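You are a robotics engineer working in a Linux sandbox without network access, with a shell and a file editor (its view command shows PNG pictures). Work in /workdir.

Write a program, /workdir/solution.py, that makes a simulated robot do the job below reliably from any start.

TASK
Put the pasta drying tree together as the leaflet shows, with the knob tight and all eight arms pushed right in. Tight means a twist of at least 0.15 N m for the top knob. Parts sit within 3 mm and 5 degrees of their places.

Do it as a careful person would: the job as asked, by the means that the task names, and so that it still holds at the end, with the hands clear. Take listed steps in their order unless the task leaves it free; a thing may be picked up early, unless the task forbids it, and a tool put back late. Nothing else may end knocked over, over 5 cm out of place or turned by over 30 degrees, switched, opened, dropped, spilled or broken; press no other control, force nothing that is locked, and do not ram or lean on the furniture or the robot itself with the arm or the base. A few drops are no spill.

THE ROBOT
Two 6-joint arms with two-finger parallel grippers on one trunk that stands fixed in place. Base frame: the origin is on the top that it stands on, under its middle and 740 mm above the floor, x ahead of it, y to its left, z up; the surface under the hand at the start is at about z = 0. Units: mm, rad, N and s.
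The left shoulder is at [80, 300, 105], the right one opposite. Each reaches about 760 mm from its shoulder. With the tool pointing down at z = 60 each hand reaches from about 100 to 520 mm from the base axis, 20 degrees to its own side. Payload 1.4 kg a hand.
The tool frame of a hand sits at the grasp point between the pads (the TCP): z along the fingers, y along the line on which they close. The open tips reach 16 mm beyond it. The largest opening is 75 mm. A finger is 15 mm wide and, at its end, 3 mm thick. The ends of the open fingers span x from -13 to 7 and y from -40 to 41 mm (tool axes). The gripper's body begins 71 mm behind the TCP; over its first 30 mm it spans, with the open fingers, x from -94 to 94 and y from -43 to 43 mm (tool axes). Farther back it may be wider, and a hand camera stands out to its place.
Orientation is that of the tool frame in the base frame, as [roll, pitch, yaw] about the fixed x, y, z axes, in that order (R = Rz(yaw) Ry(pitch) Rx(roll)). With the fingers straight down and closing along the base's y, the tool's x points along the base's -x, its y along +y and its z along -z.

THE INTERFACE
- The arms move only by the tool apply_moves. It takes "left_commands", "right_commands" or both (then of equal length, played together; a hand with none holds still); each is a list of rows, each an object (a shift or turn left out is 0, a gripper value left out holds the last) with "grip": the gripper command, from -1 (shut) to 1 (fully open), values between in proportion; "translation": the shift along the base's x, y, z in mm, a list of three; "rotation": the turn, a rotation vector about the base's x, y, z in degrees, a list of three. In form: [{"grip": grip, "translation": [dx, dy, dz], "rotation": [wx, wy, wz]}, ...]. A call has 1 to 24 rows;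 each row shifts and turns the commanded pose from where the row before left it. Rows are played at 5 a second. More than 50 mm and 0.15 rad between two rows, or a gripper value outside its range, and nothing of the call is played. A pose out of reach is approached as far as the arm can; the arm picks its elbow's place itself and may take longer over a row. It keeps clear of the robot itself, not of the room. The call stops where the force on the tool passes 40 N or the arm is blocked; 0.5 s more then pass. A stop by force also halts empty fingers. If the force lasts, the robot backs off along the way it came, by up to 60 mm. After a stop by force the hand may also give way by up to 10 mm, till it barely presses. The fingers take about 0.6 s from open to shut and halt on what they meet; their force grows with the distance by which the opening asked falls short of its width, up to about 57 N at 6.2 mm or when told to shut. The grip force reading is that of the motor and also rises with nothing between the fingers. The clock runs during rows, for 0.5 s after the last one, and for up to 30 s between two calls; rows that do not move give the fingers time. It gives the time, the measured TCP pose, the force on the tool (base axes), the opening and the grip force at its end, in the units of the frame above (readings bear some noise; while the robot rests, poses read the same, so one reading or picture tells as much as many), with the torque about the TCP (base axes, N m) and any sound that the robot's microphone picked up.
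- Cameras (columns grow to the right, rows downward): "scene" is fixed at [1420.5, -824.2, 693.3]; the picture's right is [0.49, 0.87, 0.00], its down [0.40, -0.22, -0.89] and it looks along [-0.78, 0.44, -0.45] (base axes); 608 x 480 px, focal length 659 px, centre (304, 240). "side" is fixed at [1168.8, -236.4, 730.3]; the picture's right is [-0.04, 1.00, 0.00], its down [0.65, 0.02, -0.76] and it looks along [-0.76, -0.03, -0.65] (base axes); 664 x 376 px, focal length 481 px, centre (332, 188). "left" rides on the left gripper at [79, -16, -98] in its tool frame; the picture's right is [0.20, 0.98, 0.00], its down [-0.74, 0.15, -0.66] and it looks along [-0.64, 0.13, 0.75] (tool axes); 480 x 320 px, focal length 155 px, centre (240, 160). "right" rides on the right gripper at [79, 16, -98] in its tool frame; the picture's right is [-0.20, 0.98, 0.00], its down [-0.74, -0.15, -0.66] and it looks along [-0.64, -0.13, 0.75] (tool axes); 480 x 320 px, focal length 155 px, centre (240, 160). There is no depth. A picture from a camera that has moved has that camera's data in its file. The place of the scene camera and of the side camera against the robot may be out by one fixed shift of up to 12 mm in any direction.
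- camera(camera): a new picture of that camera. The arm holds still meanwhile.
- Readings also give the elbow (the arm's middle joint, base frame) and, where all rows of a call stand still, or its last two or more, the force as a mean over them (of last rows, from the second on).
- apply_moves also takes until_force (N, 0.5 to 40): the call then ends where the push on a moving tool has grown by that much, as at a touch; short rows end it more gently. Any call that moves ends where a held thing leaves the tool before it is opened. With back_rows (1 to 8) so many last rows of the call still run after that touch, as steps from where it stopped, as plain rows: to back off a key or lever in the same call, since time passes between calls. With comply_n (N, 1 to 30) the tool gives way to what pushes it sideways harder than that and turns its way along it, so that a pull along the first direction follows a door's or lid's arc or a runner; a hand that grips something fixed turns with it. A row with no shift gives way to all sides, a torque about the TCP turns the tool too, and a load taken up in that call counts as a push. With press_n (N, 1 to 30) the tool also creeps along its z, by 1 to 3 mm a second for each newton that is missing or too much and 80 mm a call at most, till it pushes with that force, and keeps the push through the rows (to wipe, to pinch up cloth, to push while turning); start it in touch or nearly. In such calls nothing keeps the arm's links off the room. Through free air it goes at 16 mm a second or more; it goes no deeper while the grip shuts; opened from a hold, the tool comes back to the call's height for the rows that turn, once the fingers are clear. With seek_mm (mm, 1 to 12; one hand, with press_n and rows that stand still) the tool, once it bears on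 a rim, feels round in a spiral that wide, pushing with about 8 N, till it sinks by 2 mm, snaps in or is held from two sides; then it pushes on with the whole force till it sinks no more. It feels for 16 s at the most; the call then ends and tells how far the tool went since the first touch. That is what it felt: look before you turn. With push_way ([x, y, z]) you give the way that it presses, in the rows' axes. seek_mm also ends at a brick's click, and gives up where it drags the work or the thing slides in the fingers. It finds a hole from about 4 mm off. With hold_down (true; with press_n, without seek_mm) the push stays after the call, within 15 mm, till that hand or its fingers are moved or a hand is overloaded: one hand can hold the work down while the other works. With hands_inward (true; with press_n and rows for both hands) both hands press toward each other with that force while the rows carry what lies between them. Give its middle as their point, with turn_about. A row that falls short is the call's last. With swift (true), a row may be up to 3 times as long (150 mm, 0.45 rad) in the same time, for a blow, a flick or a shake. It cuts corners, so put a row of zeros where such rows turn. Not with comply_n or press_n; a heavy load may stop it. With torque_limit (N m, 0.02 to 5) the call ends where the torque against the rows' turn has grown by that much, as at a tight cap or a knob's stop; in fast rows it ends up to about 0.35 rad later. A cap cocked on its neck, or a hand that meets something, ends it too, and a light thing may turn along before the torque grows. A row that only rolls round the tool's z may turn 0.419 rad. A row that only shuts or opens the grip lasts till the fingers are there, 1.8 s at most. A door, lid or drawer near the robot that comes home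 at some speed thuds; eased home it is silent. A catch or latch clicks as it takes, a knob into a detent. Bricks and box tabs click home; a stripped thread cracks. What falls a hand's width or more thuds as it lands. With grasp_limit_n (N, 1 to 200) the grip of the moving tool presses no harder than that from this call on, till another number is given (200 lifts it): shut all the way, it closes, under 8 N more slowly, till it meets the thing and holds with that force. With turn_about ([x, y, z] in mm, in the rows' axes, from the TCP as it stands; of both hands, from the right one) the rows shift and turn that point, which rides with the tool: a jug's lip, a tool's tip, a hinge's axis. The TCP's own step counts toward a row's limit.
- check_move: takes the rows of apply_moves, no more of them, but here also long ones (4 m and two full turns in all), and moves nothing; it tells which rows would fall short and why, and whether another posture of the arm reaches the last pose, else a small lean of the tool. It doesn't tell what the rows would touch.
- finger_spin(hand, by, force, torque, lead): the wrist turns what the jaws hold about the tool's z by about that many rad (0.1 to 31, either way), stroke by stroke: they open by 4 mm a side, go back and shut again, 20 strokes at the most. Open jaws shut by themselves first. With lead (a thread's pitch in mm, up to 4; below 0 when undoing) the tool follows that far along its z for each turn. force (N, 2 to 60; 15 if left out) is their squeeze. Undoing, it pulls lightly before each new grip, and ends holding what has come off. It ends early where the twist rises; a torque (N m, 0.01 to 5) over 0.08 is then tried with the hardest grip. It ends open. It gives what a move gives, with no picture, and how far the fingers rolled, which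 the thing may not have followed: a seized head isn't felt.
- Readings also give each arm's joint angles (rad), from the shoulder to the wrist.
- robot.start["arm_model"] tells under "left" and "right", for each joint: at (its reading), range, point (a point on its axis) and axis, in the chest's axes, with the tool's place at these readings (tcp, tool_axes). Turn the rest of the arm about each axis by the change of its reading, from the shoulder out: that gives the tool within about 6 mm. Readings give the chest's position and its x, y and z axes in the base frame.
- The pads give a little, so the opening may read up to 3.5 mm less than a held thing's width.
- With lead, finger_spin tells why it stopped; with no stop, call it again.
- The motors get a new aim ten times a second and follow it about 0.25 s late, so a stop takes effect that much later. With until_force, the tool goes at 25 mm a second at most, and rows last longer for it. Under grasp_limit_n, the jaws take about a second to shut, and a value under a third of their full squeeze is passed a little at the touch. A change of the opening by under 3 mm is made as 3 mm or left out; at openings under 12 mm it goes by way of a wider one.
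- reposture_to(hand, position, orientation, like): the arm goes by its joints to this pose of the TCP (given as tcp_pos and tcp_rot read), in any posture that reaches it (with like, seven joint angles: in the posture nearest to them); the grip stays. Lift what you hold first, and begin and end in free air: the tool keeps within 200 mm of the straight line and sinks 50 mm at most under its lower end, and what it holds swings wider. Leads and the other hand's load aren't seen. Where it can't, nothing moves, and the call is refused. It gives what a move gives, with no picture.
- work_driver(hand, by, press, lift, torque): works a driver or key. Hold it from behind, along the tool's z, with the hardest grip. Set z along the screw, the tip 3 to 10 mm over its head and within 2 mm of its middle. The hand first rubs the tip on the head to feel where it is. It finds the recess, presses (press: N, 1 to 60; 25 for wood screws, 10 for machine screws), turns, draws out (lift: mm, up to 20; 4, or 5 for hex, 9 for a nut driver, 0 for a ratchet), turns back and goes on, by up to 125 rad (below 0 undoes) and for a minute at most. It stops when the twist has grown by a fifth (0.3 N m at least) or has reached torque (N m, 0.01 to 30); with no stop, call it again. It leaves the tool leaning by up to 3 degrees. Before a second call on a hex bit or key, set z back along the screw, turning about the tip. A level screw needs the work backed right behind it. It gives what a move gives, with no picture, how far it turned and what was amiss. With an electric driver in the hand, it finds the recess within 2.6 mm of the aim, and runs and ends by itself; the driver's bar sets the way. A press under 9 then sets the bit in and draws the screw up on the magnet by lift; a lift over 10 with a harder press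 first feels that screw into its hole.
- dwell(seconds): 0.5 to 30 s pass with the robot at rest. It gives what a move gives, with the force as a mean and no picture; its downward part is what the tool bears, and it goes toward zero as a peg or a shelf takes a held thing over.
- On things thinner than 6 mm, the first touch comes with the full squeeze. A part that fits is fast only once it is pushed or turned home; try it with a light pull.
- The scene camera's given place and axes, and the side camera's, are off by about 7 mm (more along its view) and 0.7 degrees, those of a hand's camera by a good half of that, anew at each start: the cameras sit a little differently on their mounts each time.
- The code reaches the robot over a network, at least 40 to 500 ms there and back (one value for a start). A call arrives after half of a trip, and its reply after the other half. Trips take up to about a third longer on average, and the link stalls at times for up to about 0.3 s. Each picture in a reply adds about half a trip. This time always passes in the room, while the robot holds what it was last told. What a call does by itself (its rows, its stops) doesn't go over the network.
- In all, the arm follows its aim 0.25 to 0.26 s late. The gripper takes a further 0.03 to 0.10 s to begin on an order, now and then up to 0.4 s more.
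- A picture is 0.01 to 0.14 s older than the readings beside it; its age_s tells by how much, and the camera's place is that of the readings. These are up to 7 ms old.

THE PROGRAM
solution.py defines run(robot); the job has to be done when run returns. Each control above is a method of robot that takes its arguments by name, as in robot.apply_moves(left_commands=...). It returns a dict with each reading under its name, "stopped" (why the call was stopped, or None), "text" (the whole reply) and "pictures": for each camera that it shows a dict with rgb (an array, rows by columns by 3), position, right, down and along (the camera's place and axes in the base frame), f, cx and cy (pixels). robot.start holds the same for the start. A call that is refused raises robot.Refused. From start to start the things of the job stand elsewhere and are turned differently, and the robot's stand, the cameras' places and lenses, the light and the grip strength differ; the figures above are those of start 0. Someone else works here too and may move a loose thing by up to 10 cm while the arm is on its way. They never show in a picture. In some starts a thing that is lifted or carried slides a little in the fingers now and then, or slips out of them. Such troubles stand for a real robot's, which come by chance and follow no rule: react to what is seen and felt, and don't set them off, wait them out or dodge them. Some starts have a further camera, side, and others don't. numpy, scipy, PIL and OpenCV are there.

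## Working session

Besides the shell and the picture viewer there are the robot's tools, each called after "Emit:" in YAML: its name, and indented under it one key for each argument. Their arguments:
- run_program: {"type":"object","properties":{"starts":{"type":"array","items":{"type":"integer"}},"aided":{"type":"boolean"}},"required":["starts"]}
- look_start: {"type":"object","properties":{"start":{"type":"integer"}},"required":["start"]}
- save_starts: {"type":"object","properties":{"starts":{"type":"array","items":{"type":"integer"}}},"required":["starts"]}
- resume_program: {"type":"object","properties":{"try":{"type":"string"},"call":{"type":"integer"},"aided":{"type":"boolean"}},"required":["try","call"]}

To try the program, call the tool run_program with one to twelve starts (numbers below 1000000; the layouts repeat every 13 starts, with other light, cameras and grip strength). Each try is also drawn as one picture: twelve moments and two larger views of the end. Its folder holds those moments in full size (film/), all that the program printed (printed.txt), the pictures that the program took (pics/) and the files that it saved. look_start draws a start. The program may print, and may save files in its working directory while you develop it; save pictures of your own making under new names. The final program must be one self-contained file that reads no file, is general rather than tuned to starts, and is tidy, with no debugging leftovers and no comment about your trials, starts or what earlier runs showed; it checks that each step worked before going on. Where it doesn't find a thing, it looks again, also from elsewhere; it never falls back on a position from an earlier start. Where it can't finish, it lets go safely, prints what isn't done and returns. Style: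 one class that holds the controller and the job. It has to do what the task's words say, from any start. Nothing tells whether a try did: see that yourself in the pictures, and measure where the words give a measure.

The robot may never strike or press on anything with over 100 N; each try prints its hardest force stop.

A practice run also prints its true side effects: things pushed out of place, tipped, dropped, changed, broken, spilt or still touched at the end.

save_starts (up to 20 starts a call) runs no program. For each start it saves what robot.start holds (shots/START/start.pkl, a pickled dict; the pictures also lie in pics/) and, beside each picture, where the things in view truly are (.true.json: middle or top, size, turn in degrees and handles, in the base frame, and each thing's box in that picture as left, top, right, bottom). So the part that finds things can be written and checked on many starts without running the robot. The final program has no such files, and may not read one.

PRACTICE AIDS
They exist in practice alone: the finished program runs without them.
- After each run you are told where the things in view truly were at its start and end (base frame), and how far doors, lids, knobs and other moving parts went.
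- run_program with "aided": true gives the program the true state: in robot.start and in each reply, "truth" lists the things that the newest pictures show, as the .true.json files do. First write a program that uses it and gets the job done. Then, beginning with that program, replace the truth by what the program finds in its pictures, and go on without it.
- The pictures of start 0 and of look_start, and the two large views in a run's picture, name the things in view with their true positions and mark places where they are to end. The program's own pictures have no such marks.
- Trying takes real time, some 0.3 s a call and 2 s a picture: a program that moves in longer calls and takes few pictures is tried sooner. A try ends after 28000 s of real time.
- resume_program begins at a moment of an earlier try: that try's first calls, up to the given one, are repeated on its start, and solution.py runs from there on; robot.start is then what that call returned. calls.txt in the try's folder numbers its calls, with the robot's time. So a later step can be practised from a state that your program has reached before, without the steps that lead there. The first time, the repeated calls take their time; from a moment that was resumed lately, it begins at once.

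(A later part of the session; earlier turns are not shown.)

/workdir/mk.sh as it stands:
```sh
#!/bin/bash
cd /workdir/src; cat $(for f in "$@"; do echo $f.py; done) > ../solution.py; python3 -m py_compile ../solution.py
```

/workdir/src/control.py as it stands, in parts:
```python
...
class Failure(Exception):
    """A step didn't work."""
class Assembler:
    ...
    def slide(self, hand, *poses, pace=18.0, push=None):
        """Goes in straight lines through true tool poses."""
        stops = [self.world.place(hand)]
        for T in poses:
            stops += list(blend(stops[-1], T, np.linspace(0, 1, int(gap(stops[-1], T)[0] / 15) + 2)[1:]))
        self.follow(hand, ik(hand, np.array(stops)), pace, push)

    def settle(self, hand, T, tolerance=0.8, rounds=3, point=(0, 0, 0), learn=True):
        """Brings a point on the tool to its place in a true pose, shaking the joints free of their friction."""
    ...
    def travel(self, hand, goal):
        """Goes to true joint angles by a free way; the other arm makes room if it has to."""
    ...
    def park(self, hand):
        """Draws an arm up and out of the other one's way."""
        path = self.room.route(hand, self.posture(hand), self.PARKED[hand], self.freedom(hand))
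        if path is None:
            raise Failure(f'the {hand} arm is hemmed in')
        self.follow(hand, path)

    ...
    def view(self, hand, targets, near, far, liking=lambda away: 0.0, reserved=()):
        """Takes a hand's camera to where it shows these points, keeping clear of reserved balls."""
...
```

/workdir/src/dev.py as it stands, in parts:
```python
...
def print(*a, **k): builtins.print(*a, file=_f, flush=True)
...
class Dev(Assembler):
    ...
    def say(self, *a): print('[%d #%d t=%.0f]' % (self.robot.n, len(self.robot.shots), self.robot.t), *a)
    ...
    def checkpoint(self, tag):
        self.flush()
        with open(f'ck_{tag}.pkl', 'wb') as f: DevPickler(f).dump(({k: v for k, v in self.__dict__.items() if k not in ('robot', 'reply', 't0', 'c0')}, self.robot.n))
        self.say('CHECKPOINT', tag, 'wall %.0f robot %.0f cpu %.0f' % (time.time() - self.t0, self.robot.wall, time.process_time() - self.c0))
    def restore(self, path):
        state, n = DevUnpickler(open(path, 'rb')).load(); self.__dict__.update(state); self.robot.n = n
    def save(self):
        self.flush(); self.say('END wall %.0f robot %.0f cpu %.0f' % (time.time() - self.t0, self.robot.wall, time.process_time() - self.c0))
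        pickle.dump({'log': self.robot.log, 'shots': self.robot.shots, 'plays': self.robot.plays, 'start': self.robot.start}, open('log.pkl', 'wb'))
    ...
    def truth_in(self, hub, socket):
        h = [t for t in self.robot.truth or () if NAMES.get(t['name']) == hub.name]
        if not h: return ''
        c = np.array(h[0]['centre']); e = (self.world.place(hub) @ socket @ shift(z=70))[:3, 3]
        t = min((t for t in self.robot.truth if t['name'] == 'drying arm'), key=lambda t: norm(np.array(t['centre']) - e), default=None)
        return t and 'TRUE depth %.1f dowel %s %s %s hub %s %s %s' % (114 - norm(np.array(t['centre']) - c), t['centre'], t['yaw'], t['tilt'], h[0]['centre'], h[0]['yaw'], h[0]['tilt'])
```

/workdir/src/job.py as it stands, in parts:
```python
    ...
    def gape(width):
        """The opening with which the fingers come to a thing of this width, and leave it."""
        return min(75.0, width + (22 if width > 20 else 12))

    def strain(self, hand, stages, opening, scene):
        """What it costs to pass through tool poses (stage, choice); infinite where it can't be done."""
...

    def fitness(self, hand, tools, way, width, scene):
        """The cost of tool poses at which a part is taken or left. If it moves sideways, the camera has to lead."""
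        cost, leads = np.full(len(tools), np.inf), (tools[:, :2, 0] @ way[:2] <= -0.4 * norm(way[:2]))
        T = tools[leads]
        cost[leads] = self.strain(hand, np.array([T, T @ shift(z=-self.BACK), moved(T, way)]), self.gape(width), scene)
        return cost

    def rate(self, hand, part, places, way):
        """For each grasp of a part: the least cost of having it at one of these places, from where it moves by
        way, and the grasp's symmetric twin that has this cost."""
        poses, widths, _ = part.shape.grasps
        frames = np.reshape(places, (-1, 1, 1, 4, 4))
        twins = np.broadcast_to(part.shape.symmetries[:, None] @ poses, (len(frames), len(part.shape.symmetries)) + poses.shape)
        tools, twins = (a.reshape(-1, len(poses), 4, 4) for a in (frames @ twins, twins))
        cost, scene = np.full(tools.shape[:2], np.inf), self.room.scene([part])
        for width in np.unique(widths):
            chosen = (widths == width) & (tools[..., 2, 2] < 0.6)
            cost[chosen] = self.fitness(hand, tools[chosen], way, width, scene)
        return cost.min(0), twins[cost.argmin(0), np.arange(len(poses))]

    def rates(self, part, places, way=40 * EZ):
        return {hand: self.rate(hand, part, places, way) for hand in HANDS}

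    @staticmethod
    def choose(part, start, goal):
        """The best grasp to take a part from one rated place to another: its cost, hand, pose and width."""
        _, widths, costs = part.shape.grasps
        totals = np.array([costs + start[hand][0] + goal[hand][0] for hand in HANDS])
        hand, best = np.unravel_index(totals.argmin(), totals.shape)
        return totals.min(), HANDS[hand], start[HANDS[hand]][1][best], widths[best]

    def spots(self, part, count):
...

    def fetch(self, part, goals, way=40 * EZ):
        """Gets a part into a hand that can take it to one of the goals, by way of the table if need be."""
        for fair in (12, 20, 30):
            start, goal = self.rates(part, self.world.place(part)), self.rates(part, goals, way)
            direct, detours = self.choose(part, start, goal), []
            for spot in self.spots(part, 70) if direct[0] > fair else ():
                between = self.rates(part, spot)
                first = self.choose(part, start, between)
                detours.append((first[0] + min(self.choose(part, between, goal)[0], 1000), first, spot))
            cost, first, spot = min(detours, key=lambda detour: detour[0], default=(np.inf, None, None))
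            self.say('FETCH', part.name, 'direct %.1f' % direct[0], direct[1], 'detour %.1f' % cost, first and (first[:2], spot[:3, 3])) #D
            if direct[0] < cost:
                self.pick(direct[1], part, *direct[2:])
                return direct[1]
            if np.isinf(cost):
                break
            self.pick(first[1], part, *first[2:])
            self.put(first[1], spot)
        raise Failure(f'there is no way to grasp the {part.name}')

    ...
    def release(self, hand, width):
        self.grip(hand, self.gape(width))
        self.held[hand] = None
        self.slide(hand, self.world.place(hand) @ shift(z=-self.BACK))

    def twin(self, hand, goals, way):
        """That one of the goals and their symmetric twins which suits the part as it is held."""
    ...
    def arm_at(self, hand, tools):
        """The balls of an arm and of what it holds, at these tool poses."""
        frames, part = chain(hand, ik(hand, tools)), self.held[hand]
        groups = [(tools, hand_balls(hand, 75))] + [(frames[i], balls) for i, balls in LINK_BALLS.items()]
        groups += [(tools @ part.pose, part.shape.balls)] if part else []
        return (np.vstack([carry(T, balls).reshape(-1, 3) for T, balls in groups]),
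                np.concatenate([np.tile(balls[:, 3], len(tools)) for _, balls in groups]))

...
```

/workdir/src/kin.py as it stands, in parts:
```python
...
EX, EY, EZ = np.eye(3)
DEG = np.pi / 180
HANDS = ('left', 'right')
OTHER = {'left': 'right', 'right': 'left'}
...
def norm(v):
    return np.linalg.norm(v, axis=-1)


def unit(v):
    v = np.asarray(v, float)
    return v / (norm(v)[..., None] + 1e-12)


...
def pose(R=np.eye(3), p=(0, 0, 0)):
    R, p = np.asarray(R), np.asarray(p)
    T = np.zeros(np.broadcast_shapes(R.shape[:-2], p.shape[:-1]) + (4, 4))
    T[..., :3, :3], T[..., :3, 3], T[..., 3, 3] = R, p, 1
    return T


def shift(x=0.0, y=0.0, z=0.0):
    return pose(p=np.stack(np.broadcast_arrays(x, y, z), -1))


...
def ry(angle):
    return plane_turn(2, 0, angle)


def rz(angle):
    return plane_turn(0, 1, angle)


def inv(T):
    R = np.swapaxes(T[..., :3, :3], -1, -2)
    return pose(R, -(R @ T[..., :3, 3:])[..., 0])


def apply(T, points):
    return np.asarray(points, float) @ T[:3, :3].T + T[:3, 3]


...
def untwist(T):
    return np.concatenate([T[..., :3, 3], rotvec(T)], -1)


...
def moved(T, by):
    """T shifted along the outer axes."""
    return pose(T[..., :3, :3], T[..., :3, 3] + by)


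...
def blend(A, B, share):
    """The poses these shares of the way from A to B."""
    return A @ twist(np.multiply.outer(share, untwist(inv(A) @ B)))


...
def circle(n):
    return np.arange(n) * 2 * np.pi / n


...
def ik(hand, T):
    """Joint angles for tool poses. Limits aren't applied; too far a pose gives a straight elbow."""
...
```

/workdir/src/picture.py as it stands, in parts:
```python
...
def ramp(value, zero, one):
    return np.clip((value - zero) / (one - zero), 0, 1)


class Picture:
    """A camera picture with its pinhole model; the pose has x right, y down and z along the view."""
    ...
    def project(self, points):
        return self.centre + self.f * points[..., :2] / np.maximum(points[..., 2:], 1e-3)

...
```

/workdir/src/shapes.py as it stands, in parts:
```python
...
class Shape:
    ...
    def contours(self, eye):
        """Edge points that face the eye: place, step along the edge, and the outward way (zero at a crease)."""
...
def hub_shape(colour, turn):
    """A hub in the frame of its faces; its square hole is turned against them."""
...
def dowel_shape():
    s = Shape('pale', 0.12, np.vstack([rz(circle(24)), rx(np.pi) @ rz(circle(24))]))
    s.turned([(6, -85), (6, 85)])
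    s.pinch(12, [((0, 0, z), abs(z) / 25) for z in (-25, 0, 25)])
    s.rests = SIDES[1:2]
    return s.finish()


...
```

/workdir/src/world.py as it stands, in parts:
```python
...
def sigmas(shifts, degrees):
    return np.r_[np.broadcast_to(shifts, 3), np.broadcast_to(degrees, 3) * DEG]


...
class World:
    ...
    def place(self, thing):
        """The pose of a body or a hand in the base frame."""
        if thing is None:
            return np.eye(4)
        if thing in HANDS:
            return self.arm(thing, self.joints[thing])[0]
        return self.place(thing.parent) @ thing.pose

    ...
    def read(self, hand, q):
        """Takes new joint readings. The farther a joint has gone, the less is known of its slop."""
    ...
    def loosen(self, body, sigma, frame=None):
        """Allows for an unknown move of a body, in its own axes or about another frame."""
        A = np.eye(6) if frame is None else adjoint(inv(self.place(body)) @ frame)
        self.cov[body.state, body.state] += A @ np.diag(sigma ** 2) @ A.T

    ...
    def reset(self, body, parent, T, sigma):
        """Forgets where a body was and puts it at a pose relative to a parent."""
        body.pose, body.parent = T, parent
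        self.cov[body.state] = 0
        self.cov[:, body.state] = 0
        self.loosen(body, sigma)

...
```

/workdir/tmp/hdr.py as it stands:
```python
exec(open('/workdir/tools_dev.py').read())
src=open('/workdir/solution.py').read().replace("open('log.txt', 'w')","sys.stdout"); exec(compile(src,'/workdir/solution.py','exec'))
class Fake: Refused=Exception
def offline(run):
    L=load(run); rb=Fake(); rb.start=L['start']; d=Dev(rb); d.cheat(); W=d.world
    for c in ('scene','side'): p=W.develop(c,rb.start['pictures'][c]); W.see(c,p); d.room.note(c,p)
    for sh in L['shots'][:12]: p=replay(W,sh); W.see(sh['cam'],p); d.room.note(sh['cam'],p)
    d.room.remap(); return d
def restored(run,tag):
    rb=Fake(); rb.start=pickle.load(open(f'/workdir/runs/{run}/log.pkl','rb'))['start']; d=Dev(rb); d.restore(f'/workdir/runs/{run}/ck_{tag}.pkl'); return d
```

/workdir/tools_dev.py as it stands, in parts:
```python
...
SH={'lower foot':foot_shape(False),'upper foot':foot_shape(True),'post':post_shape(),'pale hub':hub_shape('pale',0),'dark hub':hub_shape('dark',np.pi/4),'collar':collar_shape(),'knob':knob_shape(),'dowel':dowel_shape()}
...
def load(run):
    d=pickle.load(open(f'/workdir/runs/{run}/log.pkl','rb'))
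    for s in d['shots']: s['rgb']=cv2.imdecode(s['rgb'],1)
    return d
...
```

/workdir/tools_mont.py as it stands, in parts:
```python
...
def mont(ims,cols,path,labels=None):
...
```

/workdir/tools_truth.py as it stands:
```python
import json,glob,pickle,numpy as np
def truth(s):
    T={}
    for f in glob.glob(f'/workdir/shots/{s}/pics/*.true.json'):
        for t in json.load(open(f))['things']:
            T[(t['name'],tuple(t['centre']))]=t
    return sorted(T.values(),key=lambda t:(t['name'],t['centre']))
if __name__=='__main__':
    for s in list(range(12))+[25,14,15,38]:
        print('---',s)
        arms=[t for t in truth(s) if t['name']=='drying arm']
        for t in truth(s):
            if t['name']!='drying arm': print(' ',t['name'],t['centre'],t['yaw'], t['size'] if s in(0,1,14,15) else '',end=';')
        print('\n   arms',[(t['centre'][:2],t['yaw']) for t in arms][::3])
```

View /workdir/start0/pics/000_scene.png

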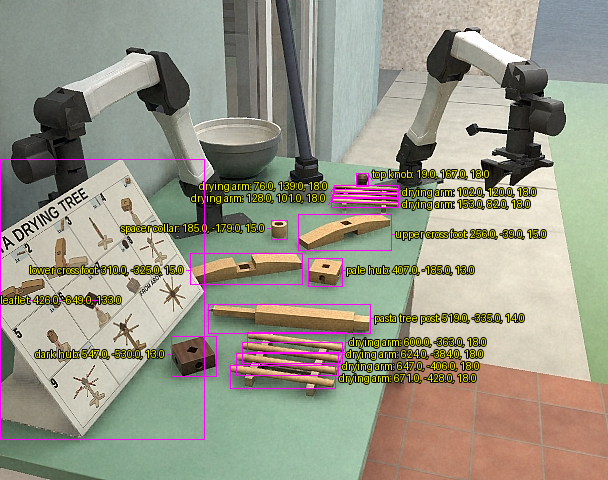

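```bash
cd /workdir && cat tools_mont.py tools_crop.py; ls runs | tail -22 | tr '\n' ' '; ls runs/028_start4; ./lg 028_start4 | head -70; nproc; free -g
```

```text
import pickle,sys,numpy as np,cv2
from PIL import Image
def mont(ims,cols,path,labels=None):
    h=max(i.shape[0] for i in ims); w=max(i.shape[1] for i in ims)
    rows=(len(ims)+cols-1)//cols
    M=np.zeros((rows*h,cols*w,3),np.uint8)
    for k,i in enumerate(ims):
        i=np.ascontiguousarray(i).copy()
        if labels is not None: cv2.putText(i,str(labels[k]),(3,14),0,0.5,(255,0,0),1)
        M[k//cols*h:k//cols*h+i.shape[0],k%cols*w:k%cols*w+i.shape[1]]=i
    Image.fromarray(M).save(path)
if __name__=='__main__':
    L=pickle.load(open(sys.argv[1]+'/log.pkl','rb'))
    idx=eval(sys.argv[2]); cols=int(sys.argv[3]) if len(sys.argv)>3 else 4
    mont([L['shots'][i]['rgb'] for i in idx],cols,'/workdir/tmp/m.png',[f"{i} {L['shots'][i]['tag']}" for i in idx])
import pickle,sys,numpy as np,cv2
from tools_mont import mont
L=pickle.load(open(sys.argv[1]+'/log.pkl','rb'))
items=eval(sys.argv[2]); cols=int(sys.argv[3]) if len(sys.argv)>3 else 4
ims=[]
for i,u,v,r in items:
    a=L['shots'][i]['rgb']; k=440/(2*r)
    M=np.array([[k,0,-(u-r)*k],[0,k,-(v-r)*k]],float)
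    ims.append(cv2.warpAffine(a,M,(440,440),flags=cv2.INTER_CUBIC))
mont(ims,cols,'/workdir/tmp/m.png',[i[0] for i in items])
010_start5 011_start0 011_start4 011_start5 012_start4 013_start4 014_start4 015_start4 016_start4 017_start4 018_start4 019_start4 020_start4 021_start4 022_start4 023_start4 024_start4 025_start4 026_start4 027_start4 028_start4 029_start4 calls.txt
ck_plant0.pkl
film
film.png
log.pkl
log.txt
pics
printed.txt
solution.py
[431 #0 t=1027] FETCH dowel direct 2.0 right detour inf None
[431 #0 t=1027] PICK right [ 0. 7.73 -2.07 58.11 58.11 -75.74] [59.26 32.13 84.85 54.16 12.15 53.47]
[437 #1 t=1044] hover dowel True [ 5.62 4.42 54.84 -0.85 0.2 -0.14] [0.2 0.4 0.37 0.11 0.17 0.13]
[439 #1 t=1049] at grasp [ 0.63 -0.5 1.93 0.08 0.09 0.05]
[442 #2 t=1053] lifted 11.1 True [-2.09 -0.03 1.25 0.07 -0.24 0.24] [0.25 0.68 0.41 0.54 0.25 0.49]
[442 #2 t=1053] PLANT right pale hub [ 0.06 1. -0. ] [ 73.68 3.76 100.17 34.01 49.74 -41.82] [ -2.12 -0.04 9.25 -58.15 -58.48 75.8 ]
[445 #2 t=1066] CHECKPOINT plant0 wall 43 robot 40 cpu 3
[447 #3 t=1068] look right [True, False] [ 3.16 -0.31 13.54] TRUE depth -12.4 dowel [313.0, 32.0, 218.0] 179.0 89 hub [304.0, -94.0, 223.0] -4.0 0
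[448 #4 t=1068] look left [True, True] [ 3.44 -1.45 14.03] TRUE depth -12.4 dowel [313.0, 32.0, 218.0] 179.0 89 hub [304.0, -94.0, 223.0] -4.0 0
[449 #4 t=1071] at -10 [ 2.26 -0.26 10.18]
[450 #4 t=1072] at -5 [ 0.47 -0.77 4.53]
[451 #5 t=1072] look right [True, True] [ 1.66 -0.41 3.93] TRUE depth -2.4 dowel [313.0, 22.0, 221.0] 176.0 90 hub [304.0, -94.0, 223.0] -4.0 0
[452 #6 t=1072] look left [True, True] [ 1.68 -0.76 3.96] TRUE depth -2.4 dowel [313.0, 22.0, 221.0] 176.0 90 hub [304.0, -94.0, 223.0] -4.0 0
[453 #6 t=1075] at -1.5 [ 0.3 -0.16 1.88]
[454 #6 t=1077] at 8 [-0.64 -1.08 -6.36] [-0.2, 6.2, 2.4]
[455 #7 t=1077] look right [True, True] [1.39 1.19 1.37] TRUE depth -0.2 dowel [311.0, 11.0, 223.0] 177.0 90 hub [304.0, -103.0, 223.0] -3.0 2
[456 #8 t=1077] look left [True, True] [ 1.95 -0.87 1.63] TRUE depth -0.2 dowel [311.0, 11.0, 222.0] 177.0 90 hub [304.0, -103.0, 223.0] -3.0 2
[459 #9 t=1083] look right [True, False] [-2.59 -1.99 6.18] TRUE depth -4.5 dowel [313.0, 24.0, 229.0] 171.0 92 hub [304.0, -94.0, 223.0] -3.0 0
[460 #10 t=1083] look left [True, True] [-2.59 -3.1 6.63] TRUE depth -4.5 dowel [313.0, 24.0, 229.0] 171.0 92 hub [304.0, -94.0, 223.0] -3.0 0
[461 #10 t=1085] at -10 [-3.45 -1.06 8.72]
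[462 #10 t=1087] at -5 [2.43 0.03 1.48]
[463 #11 t=1087] look right [True, True] [3.54 0.44 1.36] TRUE depth -0.3 dowel [310.0, 18.0, 218.0] 179.0 89 hub [304.0, -96.0, 223.0] -3.0 0
[464 #12 t=1087] look left [False, True] [3.55 0.42 1.4 ] TRUE depth -0.3 dowel [310.0, 18.0, 218.0] 179.0 89 hub [304.0, -96.0, 223.0] -3.0 0
[465 #12 t=1090] at -1.5 [-2.19 -0.04 3.39]
[466 #12 t=1091] at 8 [-1.37 0.03 -6.34] [-0.5, 5.3, 2.4]
[467 #13 t=1091] look right [True, True] [-0.3 2.4 -1.81] TRUE depth 3.9 dowel [309.0, 10.0, 224.0] 178.0 90 hub [304.0, -100.0, 223.0] -3.0 2
[468 #14 t=1091] look left [True, True] [ 0.15 0.79 -1.59] TRUE depth 3.9 dowel [309.0, 10.0, 224.0] 178.0 90 hub [304.0, -100.0, 223.0] -3.0 2
[471 #15 t=1097] look right [True, False] [ 1.95 1.35 12.59] TRUE depth -11.2 dowel [311.0, 31.0, 222.0] 175.0 91 hub [304.0, -94.0, 223.0] -4.0 0
[472 #16 t=1097] look left [True, True] [ 1.54 0.04 12.78] TRUE depth -10.2 dowel [311.0, 30.0, 222.0] 175.0 91 hub [304.0, -94.0, 223.0] -4.0 0
[473 #16 t=1100] at -10 [ 0.62 -0.4 11.37]
[474 #16 t=1101] at -5 [-0.31 1.22 3.64]
[475 #17 t=1101] look right [True, True] [0.43 1.47 2.31] TRUE depth -0.2 dowel [311.0, 20.0, 222.0] 177.0 90 hub [304.0, -94.0, 223.0] -4.0 0
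[476 #18 t=1101] look left [True, True] [0.42 1.29 2.26] TRUE depth -0.2 dowel [311.0, 20.0, 222.0] 177.0 90 hub [304.0, -94.0, 223.0] -4.0 0
[477 #18 t=1104] at -1.5 [-0.4 0.38 2.39]
[478 #18 t=1106] at 8 [-1.6 -0.02 -6.42] [-0.9, 5.9, 2.7]
[479 #19 t=1106] look right [True, True] [0.32 2. 0.82] TRUE depth 0.8 dowel [311.0, 11.0, 224.0] 176.0 90 hub [304.0, -102.0, 223.0] -3.0 2
[480 #20 t=1106] look left [True, True] [0.65 0.71 0.85] TRUE depth 0.8 dowel [311.0, 11.0, 224.0] 176.0 90 hub [304.0, -102.0, 223.0] -3.0 2
[483 #21 t=1111] look right [True, False] [-0.79 -1.04 6.49] TRUE depth -5.4 dowel [313.0, 25.0, 227.0] 171.0 92 hub [304.0, -94.0, 223.0] -3.0 0
[484 #22 t=1111] look left [True, True] [-0.94 -2.21 6.73] TRUE depth -5.4 dowel [313.0, 25.0, 227.0] 171.0 92 hub [304.0, -94.0, 223.0] -3.0 0
[485 #22 t=1114] at -10 [-0.81 1.08 8.75]
[486 #22 t=1116] at -5 [ 0.15 -1.3 5.3 ]
[487 #23 t=1116] look right [True, True] [ 1.39 -0.78 4.61] TRUE depth -3.3 dowel [312.0, 23.0, 221.0] 178.0 90 hub [304.0, -94.0, 223.0] -3.0 0
[488 #24 t=1116] look left [True, True] [ 1.38 -0.95 4.57] TRUE depth -2.3 dowel [312.0, 22.0, 221.0] 178.0 90 hub [304.0, -94.0, 223.0] -3.0 0
[489 #24 t=1119] at -1.5 [-0.04 -0.51 0.92]
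[490 #24 t=1120] at 8 [-1.77 -0.4 -6.37] [-0.4, 4.5, 2.2]
[491 #25 t=1120] look right [True, True] [-0.18 0.89 0.16] TRUE depth 0.8 dowel [311.0, 11.0, 225.0] 176.0 90 hub [304.0, -102.0, 223.0] -3.0 2
[492 #26 t=1120] look left [True, True] [ 0.28 -0.44 0.37] TRUE depth 0.8 dowel [311.0, 11.0, 225.0] 176.0 90 hub [304.0, -102.0, 223.0] -3.0 2
 d.plant(hand, hub, d.SOCKETS[k]); d.checkpoint('planted%d' % i)
 raise Failure("an arm doesn't go in")
<run_path>.Failure: an arm doesn't go in

[493 #26 t=1124] END wall 136 robot 128 cpu 8
2
               total        used        free      shared  buff/cache   available
Mem:               3           0           3           0           0           3
Swap:              0           0           0
```

```bash
cd /workdir && cat > tmp/v.py <<'EOF'
exec(open('/workdir/tools_dev.py').read())
L=load('028_start4'); S=L['shots']
ims=[]
for i in (2,3,15,16):
    s=S[i]; pic=Picture(s); back=inv(s['camera'])
    hub=[T for n,T,a,b in s['parts'] if n=='pale hub'][0]
    ds=[T for n,T,a,b in s['parts'] if n=='dowel']; D=max(ds,key=lambda T:T[2,3])
    tip=min((apply(D,(0,0,z)) for z in (85,-85)),key=lambda p:norm(p-hub[:3,3]))
    u,v=pic.project(apply(back,tip)); r=26;k=440/(2*r)
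    M=np.array([[k,0,-(u-r)*k],[0,k,-(v-r)*k]],float)
    im=cv2.warpAffine(s['rgb'],M,(440,440),flags=cv2.INTER_CUBIC)
    P=SH['dowel'].contours(apply(inv(D),s['camera'][:3,3]))[0]
    im2=im.copy()
    for p in pic.project(apply(back@D,P)): cv2.circle(im2,tuple(np.round((p-[u-r,v-r])*k).astype(int)),2,(0,0,255),-1)
    ims+= [im,im2]
mont(ims,4,'/workdir/tmp/m.png')
EOF
./py tmp/v.py
```

```text
(no output)
```

View /workdir/tmp/m.png

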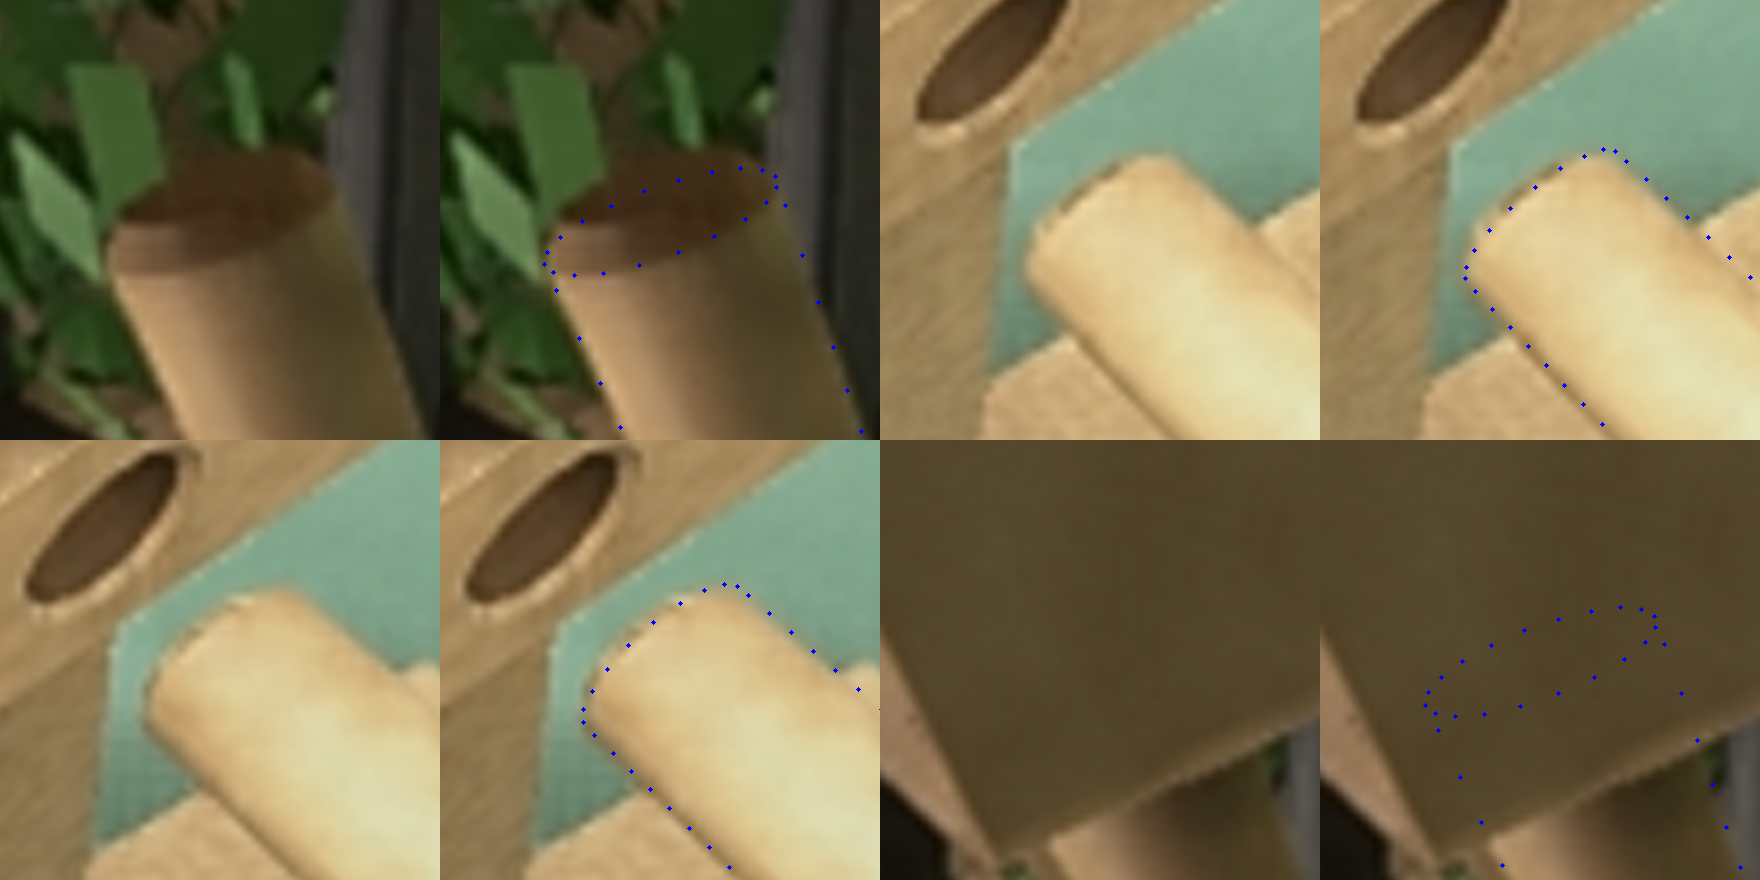

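```bash
cd /workdir && sed -i 's/s.turned(\[(6, -85), (6, 85)\])/s.turned([(5, -85), (6, -83), (6, 83), (5, 85)])/' src/shapes.py && cat > tmp/v.py <<'EOF'
exec(open('/workdir/tools_dev.py').read())
L=load('028_start4'); S=L['shots']
ims=[];lab=[]
for i in (6,12,18,24,7,13,19,25):
    s=S[i]; pic=Picture(s); back=inv(s['camera'])
    hub=[T for n,T,a,b in s['parts'] if n=='pale hub'][0]
    ds=[T for n,T,a,b in s['parts'] if n=='dowel']; D=max(ds,key=lambda T:T[2,3])
    tip=min((apply(D,(0,0,z)) for z in (85,-85)),key=lambda p:norm(p-hub[:3,3]))
    u,v=pic.project(apply(back,tip)); r=24;k=400/(2*r)
    M=np.array([[k,0,-(u-r)*k],[0,k,-(v-r)*k]],float)
    ims.append(cv2.warpAffine(s['rgb'],M,(400,400),flags=cv2.INTER_CUBIC)); lab.append(f"{i} {s['cam']} {s['camera'][:3,3]-tip}")
mont(ims,4,'/workdir/tmp/m.png',lab)
EOF
./py tmp/v.py
```

```text
(no output)
```

View /workdir/tmp/m.png

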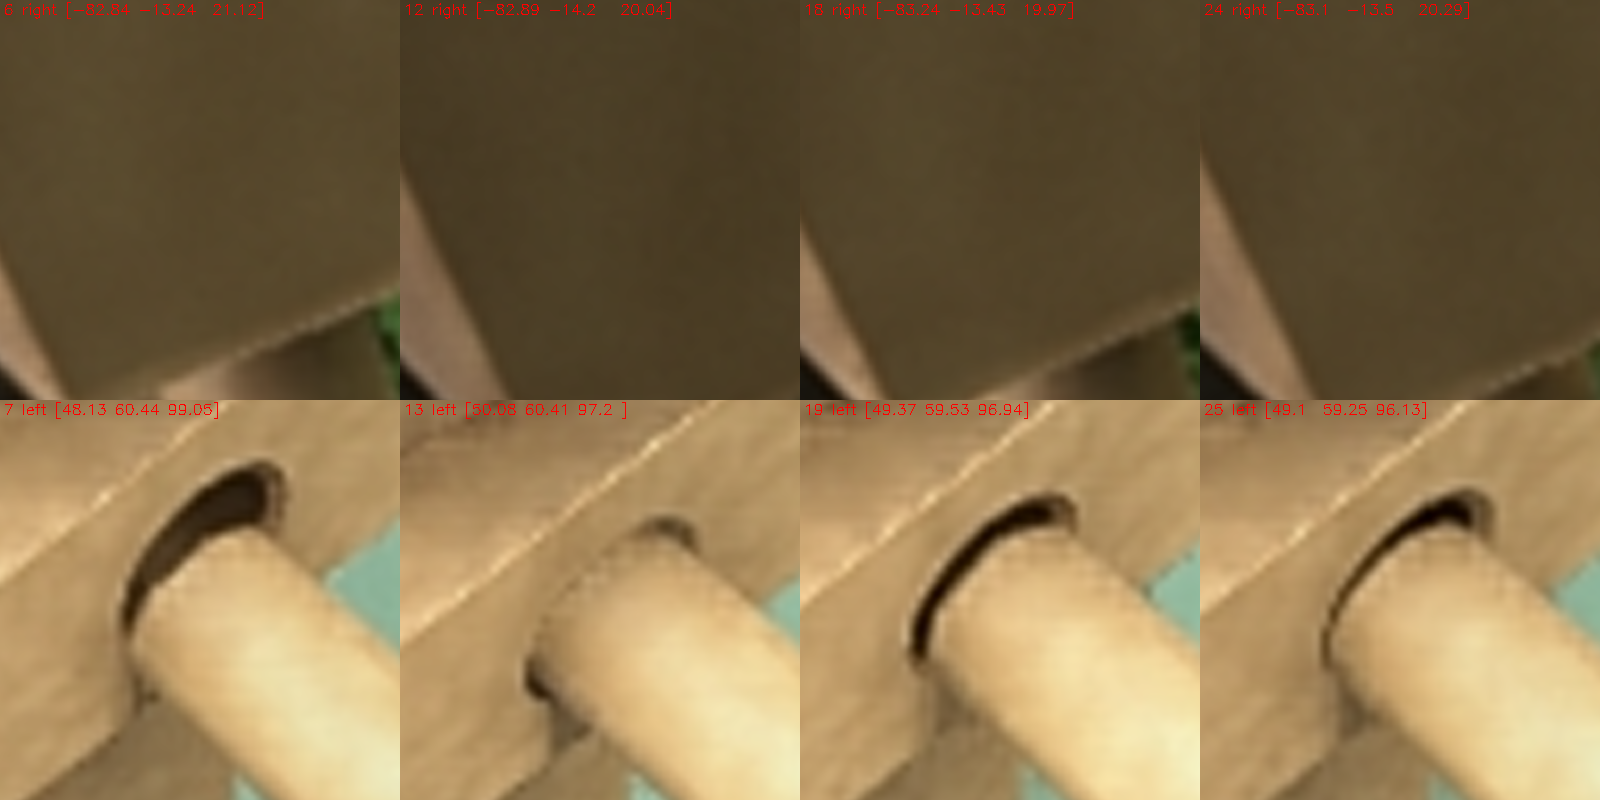

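```bash
cd /workdir
cat > src/arms.py <<'EOF'

    # ------------------------------------------------------------ the arms of the tree

    SOCKETS = rz(circle(4)) @ shift(29, 0, 13) @ ry(np.pi / 2)
    DEPTH = 17

    def jog(self, lean=1.0, slide=0.7):
        """Allows for the tree having been nudged: the post leans in its feet, and these slide."""
        world, post = self.world, self.part['post']
        world.loosen(post, sigmas(0.1, (lean, lean, 0.4 * lean)), world.place(post) @ shift(z=28))
        world.loosen(self.part['lower foot'], sigmas((slide, slide, 0), (0, 0, 0.5 * slide)))

    def plant(self, hand, hub, socket):
        """Pushes the held arm into a socket."""
        world, dowel = self.world, self.held[hand]
        mouth = world.place(hub) @ socket
        seat = inv(mouth) @ self.twin(hand, mouth @ shift(z=85 - self.DEPTH), 40 * mouth[:3, 2])
        tip = apply(inv(seat), -self.DEPTH * EZ)

        def tool(depth, up=0.0):
            return world.place(hub) @ socket @ moved(seat, (-up, 0, self.DEPTH - depth)) @ inv(dowel.pose)

        def state():
            return apply(inv(world.place(hub) @ socket) @ world.place(dowel), tip) * [-1, 1, -1]

        def look():
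            for camera in cameras:
                self.look(camera)
                axis = (inv(world.place(hub) @ socket) @ world.place(dowel) @ inv(seat))[:2, 2] * [-1, 1] / DEG #D
                self.say('   look', camera, [int(p.seen == world.looks) for p in (dowel, hub)], state(), axis, 'lean', apply(inv(mouth) @ world.place(hub) @ socket, (0, 0, 0)) * [-1, 1, -1], self.truth_in(hub, socket) if camera == cameras[-1] else '') #D

        self.say('PLANT', hand, hub.name, mouth[:3, 2], ik(hand, tool(0)) / DEG, 'cam', apply(inv(mouth) @ tool(0) @ world.cameras[hand].pose, (0, 0, 0)), 'closing z %.2f' % tool(0)[2, 1]) #D
        self.travel(hand, ik(hand, tool(-30)))
        points = apply(mouth, [(0, 0, 2), (0, 0, 14), (0, 0, 40)])
        own = unit(apply(tool(0) @ world.cameras[hand].pose, (0, 0, 0)) - mouth[:3, 3])
        own = unit(np.cross(own, mouth[:3, 2]))
        watched = self.view(OTHER[hand], points, 110, 240, lambda away: 3 * (away @ own) ** 2 - 3 * (away @ mouth[:3, 2] - 0.45) ** 2,
                            [self.arm_at(hand, np.array([tool(-30), tool(25), tool(20) @ shift(z=-self.BACK)]))])
        cameras = [hand] + [OTHER[hand]] * watched
        self.say('observer', watched, apply(inv(mouth) @ world.place(world.cameras[OTHER[hand]]), (0, 0, 0))) #D
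        self.checkpoint('plant%d' % sum(d.fitted for d in self.dowels)) #D
        look()
        for attempt in range(3):
            self.slide(hand, tool(-8, 0.6))
            for _ in range(3):
                self.settle(hand, tool(-8, 0.6), point=apply(dowel.pose, tip), rounds=2)
                self.say('  settled', state()) #D
                look()
                if norm(state()[:2] - (0.6, 0)) < 0.8:
                    break
            mouth, sag = world.place(hub) @ socket, self.sag[hand].copy()
            goal = tool(5, 0.6)
            for _ in range(9):
                self.slide(hand, blend(world.place(hand), goal, np.array(0.45)))
                self.settle(hand, goal, rounds=1)
                self.say('  pushed', state(), 'miss', untwist(inv(goal) @ world.place(hand)) * U, self.reply[hand + '_ft_force']) #D
                self.jog()
                world.loosen(dowel, sigmas(0.3, (0.2, 1, 0.2)), world.place(hand))
                look()
                depth, lean = state()[2], -apply(inv(mouth) @ world.place(hub) @ socket, (0, 0, 0))[2]
                if depth > self.DEPTH - 1 and lean > 2 or lean > 20:
                    break
                goal = tool(depth + np.clip(13 - lean, 1, 6), 0.6 * (depth < 3))
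            self.sag[hand] = sag
            if depth > self.DEPTH - 1.5:
                break
            self.slide(hand, tool(-28))
            self.jog()
            look()
        else:
            raise Failure("an arm doesn't go in")
        level = socket @ shift(z=-8)
        world.reset(dowel, hub, level @ ry(3 * DEG) @ inv(level) @ socket @ seat, sigmas((0.2, 0.2, 1.5), 0.1))
        world.loosen(dowel, sigmas(0, (1, 1, 0)), world.place(hub) @ level)
        self.release(hand, 12)
        self.jog()
        look()
        dowel.fitted = True
EOF
./py - <<'EOF'
import re
s=open('/workdir/src/job.py').read()
old=s[s.index('    def fitness('):s.index('    def rate(')]
new='''    def fitness(self, hand, tools, way, width, scene, goal=None):
        """The cost of tool poses at which a part is taken or left. If it moves sideways, the camera has to lead."""
        cost, leads = np.full(len(tools), np.inf), (tools[:, :2, 0] @ way[:2] <= -0.4 * norm(way[:2]))
        T = tools[leads]
        cost[leads] = self.strain(hand, np.array([T, T @ shift(z=-self.BACK), moved(T, way)]), self.gape(width), scene)
        if way[2] < 0.5 * norm(way):
            cost += 3 * ramp(tools[:, :3, 2] @ unit(way), -0.35, 0.1) + 2 * tools[:, 2, 1] ** 2
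        return cost

'''
open('/workdir/src/job.py','w').write(s.replace(old,new).replace(', scene, goal=None',', scene'))
EOF
./mk.sh kin shapes picture world room control job knob arms dev x2 && cat > tmp/v.py <<'EOF'
exec(open('/workdir/tmp/hdr.py').read())
d=restored('016_start4','screwed'); W=d.world
DS=dowel_shape()
for b in W.parts:
    if b.name=='dowel': b.shape=DS
for hub in ('pale hub','dark hub'):
  for S in W.place(d.part[hub])@d.SOCKETS:
    out=[]
    for h in HANDS:
        c,tw=d.rate(h,d.dowels[0],S@shift(z=68),40*S[:3,2]); i=np.argmin(c+DS.grasps[2]); T=S@shift(z=68)@tw[i]
        out.append('%s %.1f cam %s cz %.2f q %s'%(h,c[i]+DS.grasps[2][i],np.round(apply(inv(S)@T@W.cameras[h].pose,(0,0,0))),T[2,1],np.round(ik(h,T)/DEG)))
    print(hub,round(np.arctan2(S[1,2],S[0,2])/DEG),*out,sep=' | ')
EOF
./py tmp/v.py
```

```text
pale hub -4 left 3.8 cam [-38.  87.   1.] cz -0.97 q [-32.  35.  73.  18.  63. -59.] right 4.5 cam [-64. -62. -15.] cz 0.87 q [  9.  12.  90.  49. -55.  31.]
pale hub 86 left 2.9 cam [-41.  99. 146.] cz -0.97 q [-23. -12. 145. -33.  47. -97.] right 4.0 cam [-35.  70. -30.] cz -0.71 q [ 67.   6.  89.  51.  35. -36.]
pale hub 176 left 0.5 cam [-96. -71.  81.] cz 0.50 q [-90.   4. 102.  40. -43.  96.] right 5.7 cam [-91.  80.  80.] cz -0.50 q [ 90. -27. 126.  55.  47. -85.]
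pale hub -94 left 4.5 cam [-14. -52. -39.] cz 0.87 q [-78.  29.  72.  25. -40.  52.] right 1.1 cam [-101.  -67.   80.] cz 0.71 q [-10. -35. 135.  39. -49.  84.]
dark hub 40 left 1.2 cam [-86.  67.  28.] cz -0.71 q [-31.  17.  69.  56.  32. -74.] right inf cam [ 76.  24. -49.] cz -0.01 q [ 40. -26. 134. -19.  -0.  -0.]
dark hub 130 left 9.7 cam [  14. -113.   22.] cz 1.00 q [-39. -13. 136. -32.  70.  91.] right 1.8 cam [-35. 109.  28.] cz -0.87 q [ 84.  -8. 103.  48.  54. -54.]
dark hub -140 left 1.6 cam [ -42. -100.   28.] cz 0.87 q [-87.  25.  65.  46. -51.  62.] right inf cam [ 76.  24. -49.] cz 0.01 q [  40.   58.   27. -175.    0. -180.]
dark hub -50 left 10.1 cam [-14.  50. -47.] cz -1.00 q [-38.  40.  69. -19.  72. -89.] right 1.9 cam [-77. -85.  28.] cz 0.87 q [ -4.  -7. 102.  49. -54.  54.]
```

```bash
cd /workdir && ./py - <<'EOF'
s=open('/workdir/src/job.py').read()
s=s.replace('''    def rates(self, part, places, way=40 * EZ):
        return {hand: self.rate(hand, part, places, way) for hand in HANDS}
''','''    def rates(self, part, places, way=40 * EZ, hands=HANDS):
        return {hand: self.rate(hand, part, places, way) for hand in hands}
''')
s=s.replace('''        totals = np.array([costs + start[hand][0] + goal[hand][0] for hand in HANDS])
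        hand, best = np.unravel_index(totals.argmin(), totals.shape)
        return totals.min(), HANDS[hand], start[HANDS[hand]][1][best], widths[best]
''','''        totals = {hand: costs + start[hand][0] + goal[hand][0] for hand in goal}
        hand = min(totals, key=lambda hand: totals[hand].min())
        best = totals[hand].argmin()
        return totals[hand][best], hand, start[hand][1][best], widths[best]
''')
s=s.replace("def fetch(self, part, goals, way=40 * EZ):","def fetch(self, part, goals, way=40 * EZ, hands=HANDS):").replace("self.rates(part, goals, way)\n","self.rates(part, goals, way, hands)\n")
open('/workdir/src/job.py','w').write(s)
EOF
cat > src/x2.py <<'EOF'

def run(robot):
    d = Dev(robot)
    try:
        d.restore('/workdir/runs/016_start4/ck_screwed.pkl'); W = d.world; DS = dowel_shape()
        for b in W.parts:
            if b.name == 'dowel': b.shape = DS
            if 'hub' in b.name: b.shape = hub_shape(b.name[:4], 0 if b.name[0] == 'p' else np.pi / 4)
        d.slide('right', moved(W.place('right'), 30 * EZ)); d.park('right')
        for hub, a, hand in (('pale hub', 86, 'left'), ('pale hub', -94, 'right'), ('pale hub', 176, 'left'), ('pale hub', -4, 'right'),
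                             ('dark hub', 130, 'right'), ('dark hub', -140, 'left'), ('dark hub', -50, 'right'), ('dark hub', 40, 'left')):
            hub = d.part[hub]; S = W.place(hub) @ d.SOCKETS
            k = np.argmax(S[:, :3, 2] @ rz(a * DEG)[:3, 0])
            left = [b for b in d.dowels if not b.fitted and (b.pose[1, 3] > -100) == (hand == 'left')]
            dowel = min(left, key=lambda b: norm(b.pose[:2, 3] - S[k, :2, 3]))
            hand = d.fetch(dowel, S[k] @ shift(z=68), 40 * S[k, :3, 2], [hand])
            d.plant(hand, hub, d.SOCKETS[k]); d.checkpoint('planted%d' % sum(b.fitted for b in d.dowels))
    except Exception:
        print(traceback.format_exc())
    finally:
        d.save()
EOF
./mk.sh kin shapes picture world room control job knob arms dev x2
```

```text
(no output)
```

Emit:
resume_program:
  try: "016_start4"
  call: 429
  aided: true

```text
start 4: the program ran to its end; ended at 1663 s after 275 calls; force stops 0; side effects: tree arm7 is still touched; picture: runs/030_start4/film.png
truly, at the start (base frame, mm): lower cross foot middle [258.0, -188.0, 15.0], turned 29.0 degrees; upper cross foot middle [237.0, -33.0, 15.0], turned -169.0 degrees; pasta tree post middle [213.0, -524.0, 14.0], turned 80.0 degrees; pale hub middle [210.0, -359.0, 13.0], turned -81.0 degrees; drying arm middle [286.0, -733.0, 18.0], turned 102.0 degrees; drying arm middle [280.0, -701.0, 18.0], turned 102.0 degrees; drying arm middle [273.0, -670.0, 18.0], turned 102.0 degrees; drying arm middle [266.0, -639.0, 18.0], turned 102.0 degrees; dark hub middle [138.0, -751.0, 13.0], turned -150.0 degrees; drying arm middle [276.0, 57.0, 18.0], turned 95.0 degrees; drying arm middle [273.0, 89.0, 18.0], turned 95.0 degrees; drying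 arm middle [270.0, 121.0, 18.0], turned 95.0 degrees; drying arm middle [267.0, 153.0, 18.0], turned 95.0 degrees; spacer collar middle [104.0, 97.0, 15.0], turned 165.0 degrees; top knob middle [311.0, 218.0, 18.0], turned 149.0 degrees; dowel rest middle [272.0, 104.0, 8.0], turned -175.0 degrees
truly, at the end (base frame, mm): lower cross foot middle [308.0, -98.0, 15.0], turned -4.0 degrees; upper cross foot middle [309.0, -98.0, 15.0], turned -94.0 degrees; pasta tree post middle [309.0, -98.0, 152.0], turned -4.0 degrees; pale hub middle [309.0, -99.0, 223.0], turned -4.0 degrees; drying arm middle [286.0, -733.0, 18.0], turned 102.0 degrees; drying arm middle [245.0, -25.0, 276.0], turned 43.0 degrees; drying arm middle [406.0, -106.0, 220.0], turned 79.0 degrees; drying arm middle [300.0, -196.0, 219.0], turned 173.0 degrees; dark hub middle [309.0, -98.0, 279.0], turned 40.0 degrees; drying arm middle [316.0, 0.0, 219.0], turned -20.0 degrees; drying arm middle [211.0, -93.0, 219.0], turned 85.0 degrees; drying arm middle [284.0, -162.0, 432.0], turned 32.0 degrees; drying arm middle [268.0, 153.0, 18.0], turned 94.0 degrees; spacer collar middle [308.0, -99.0, 251.0], turned 98.0 degrees; top knob middle [309.0, -98.0, 309.0], turned -179.0 degrees
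```

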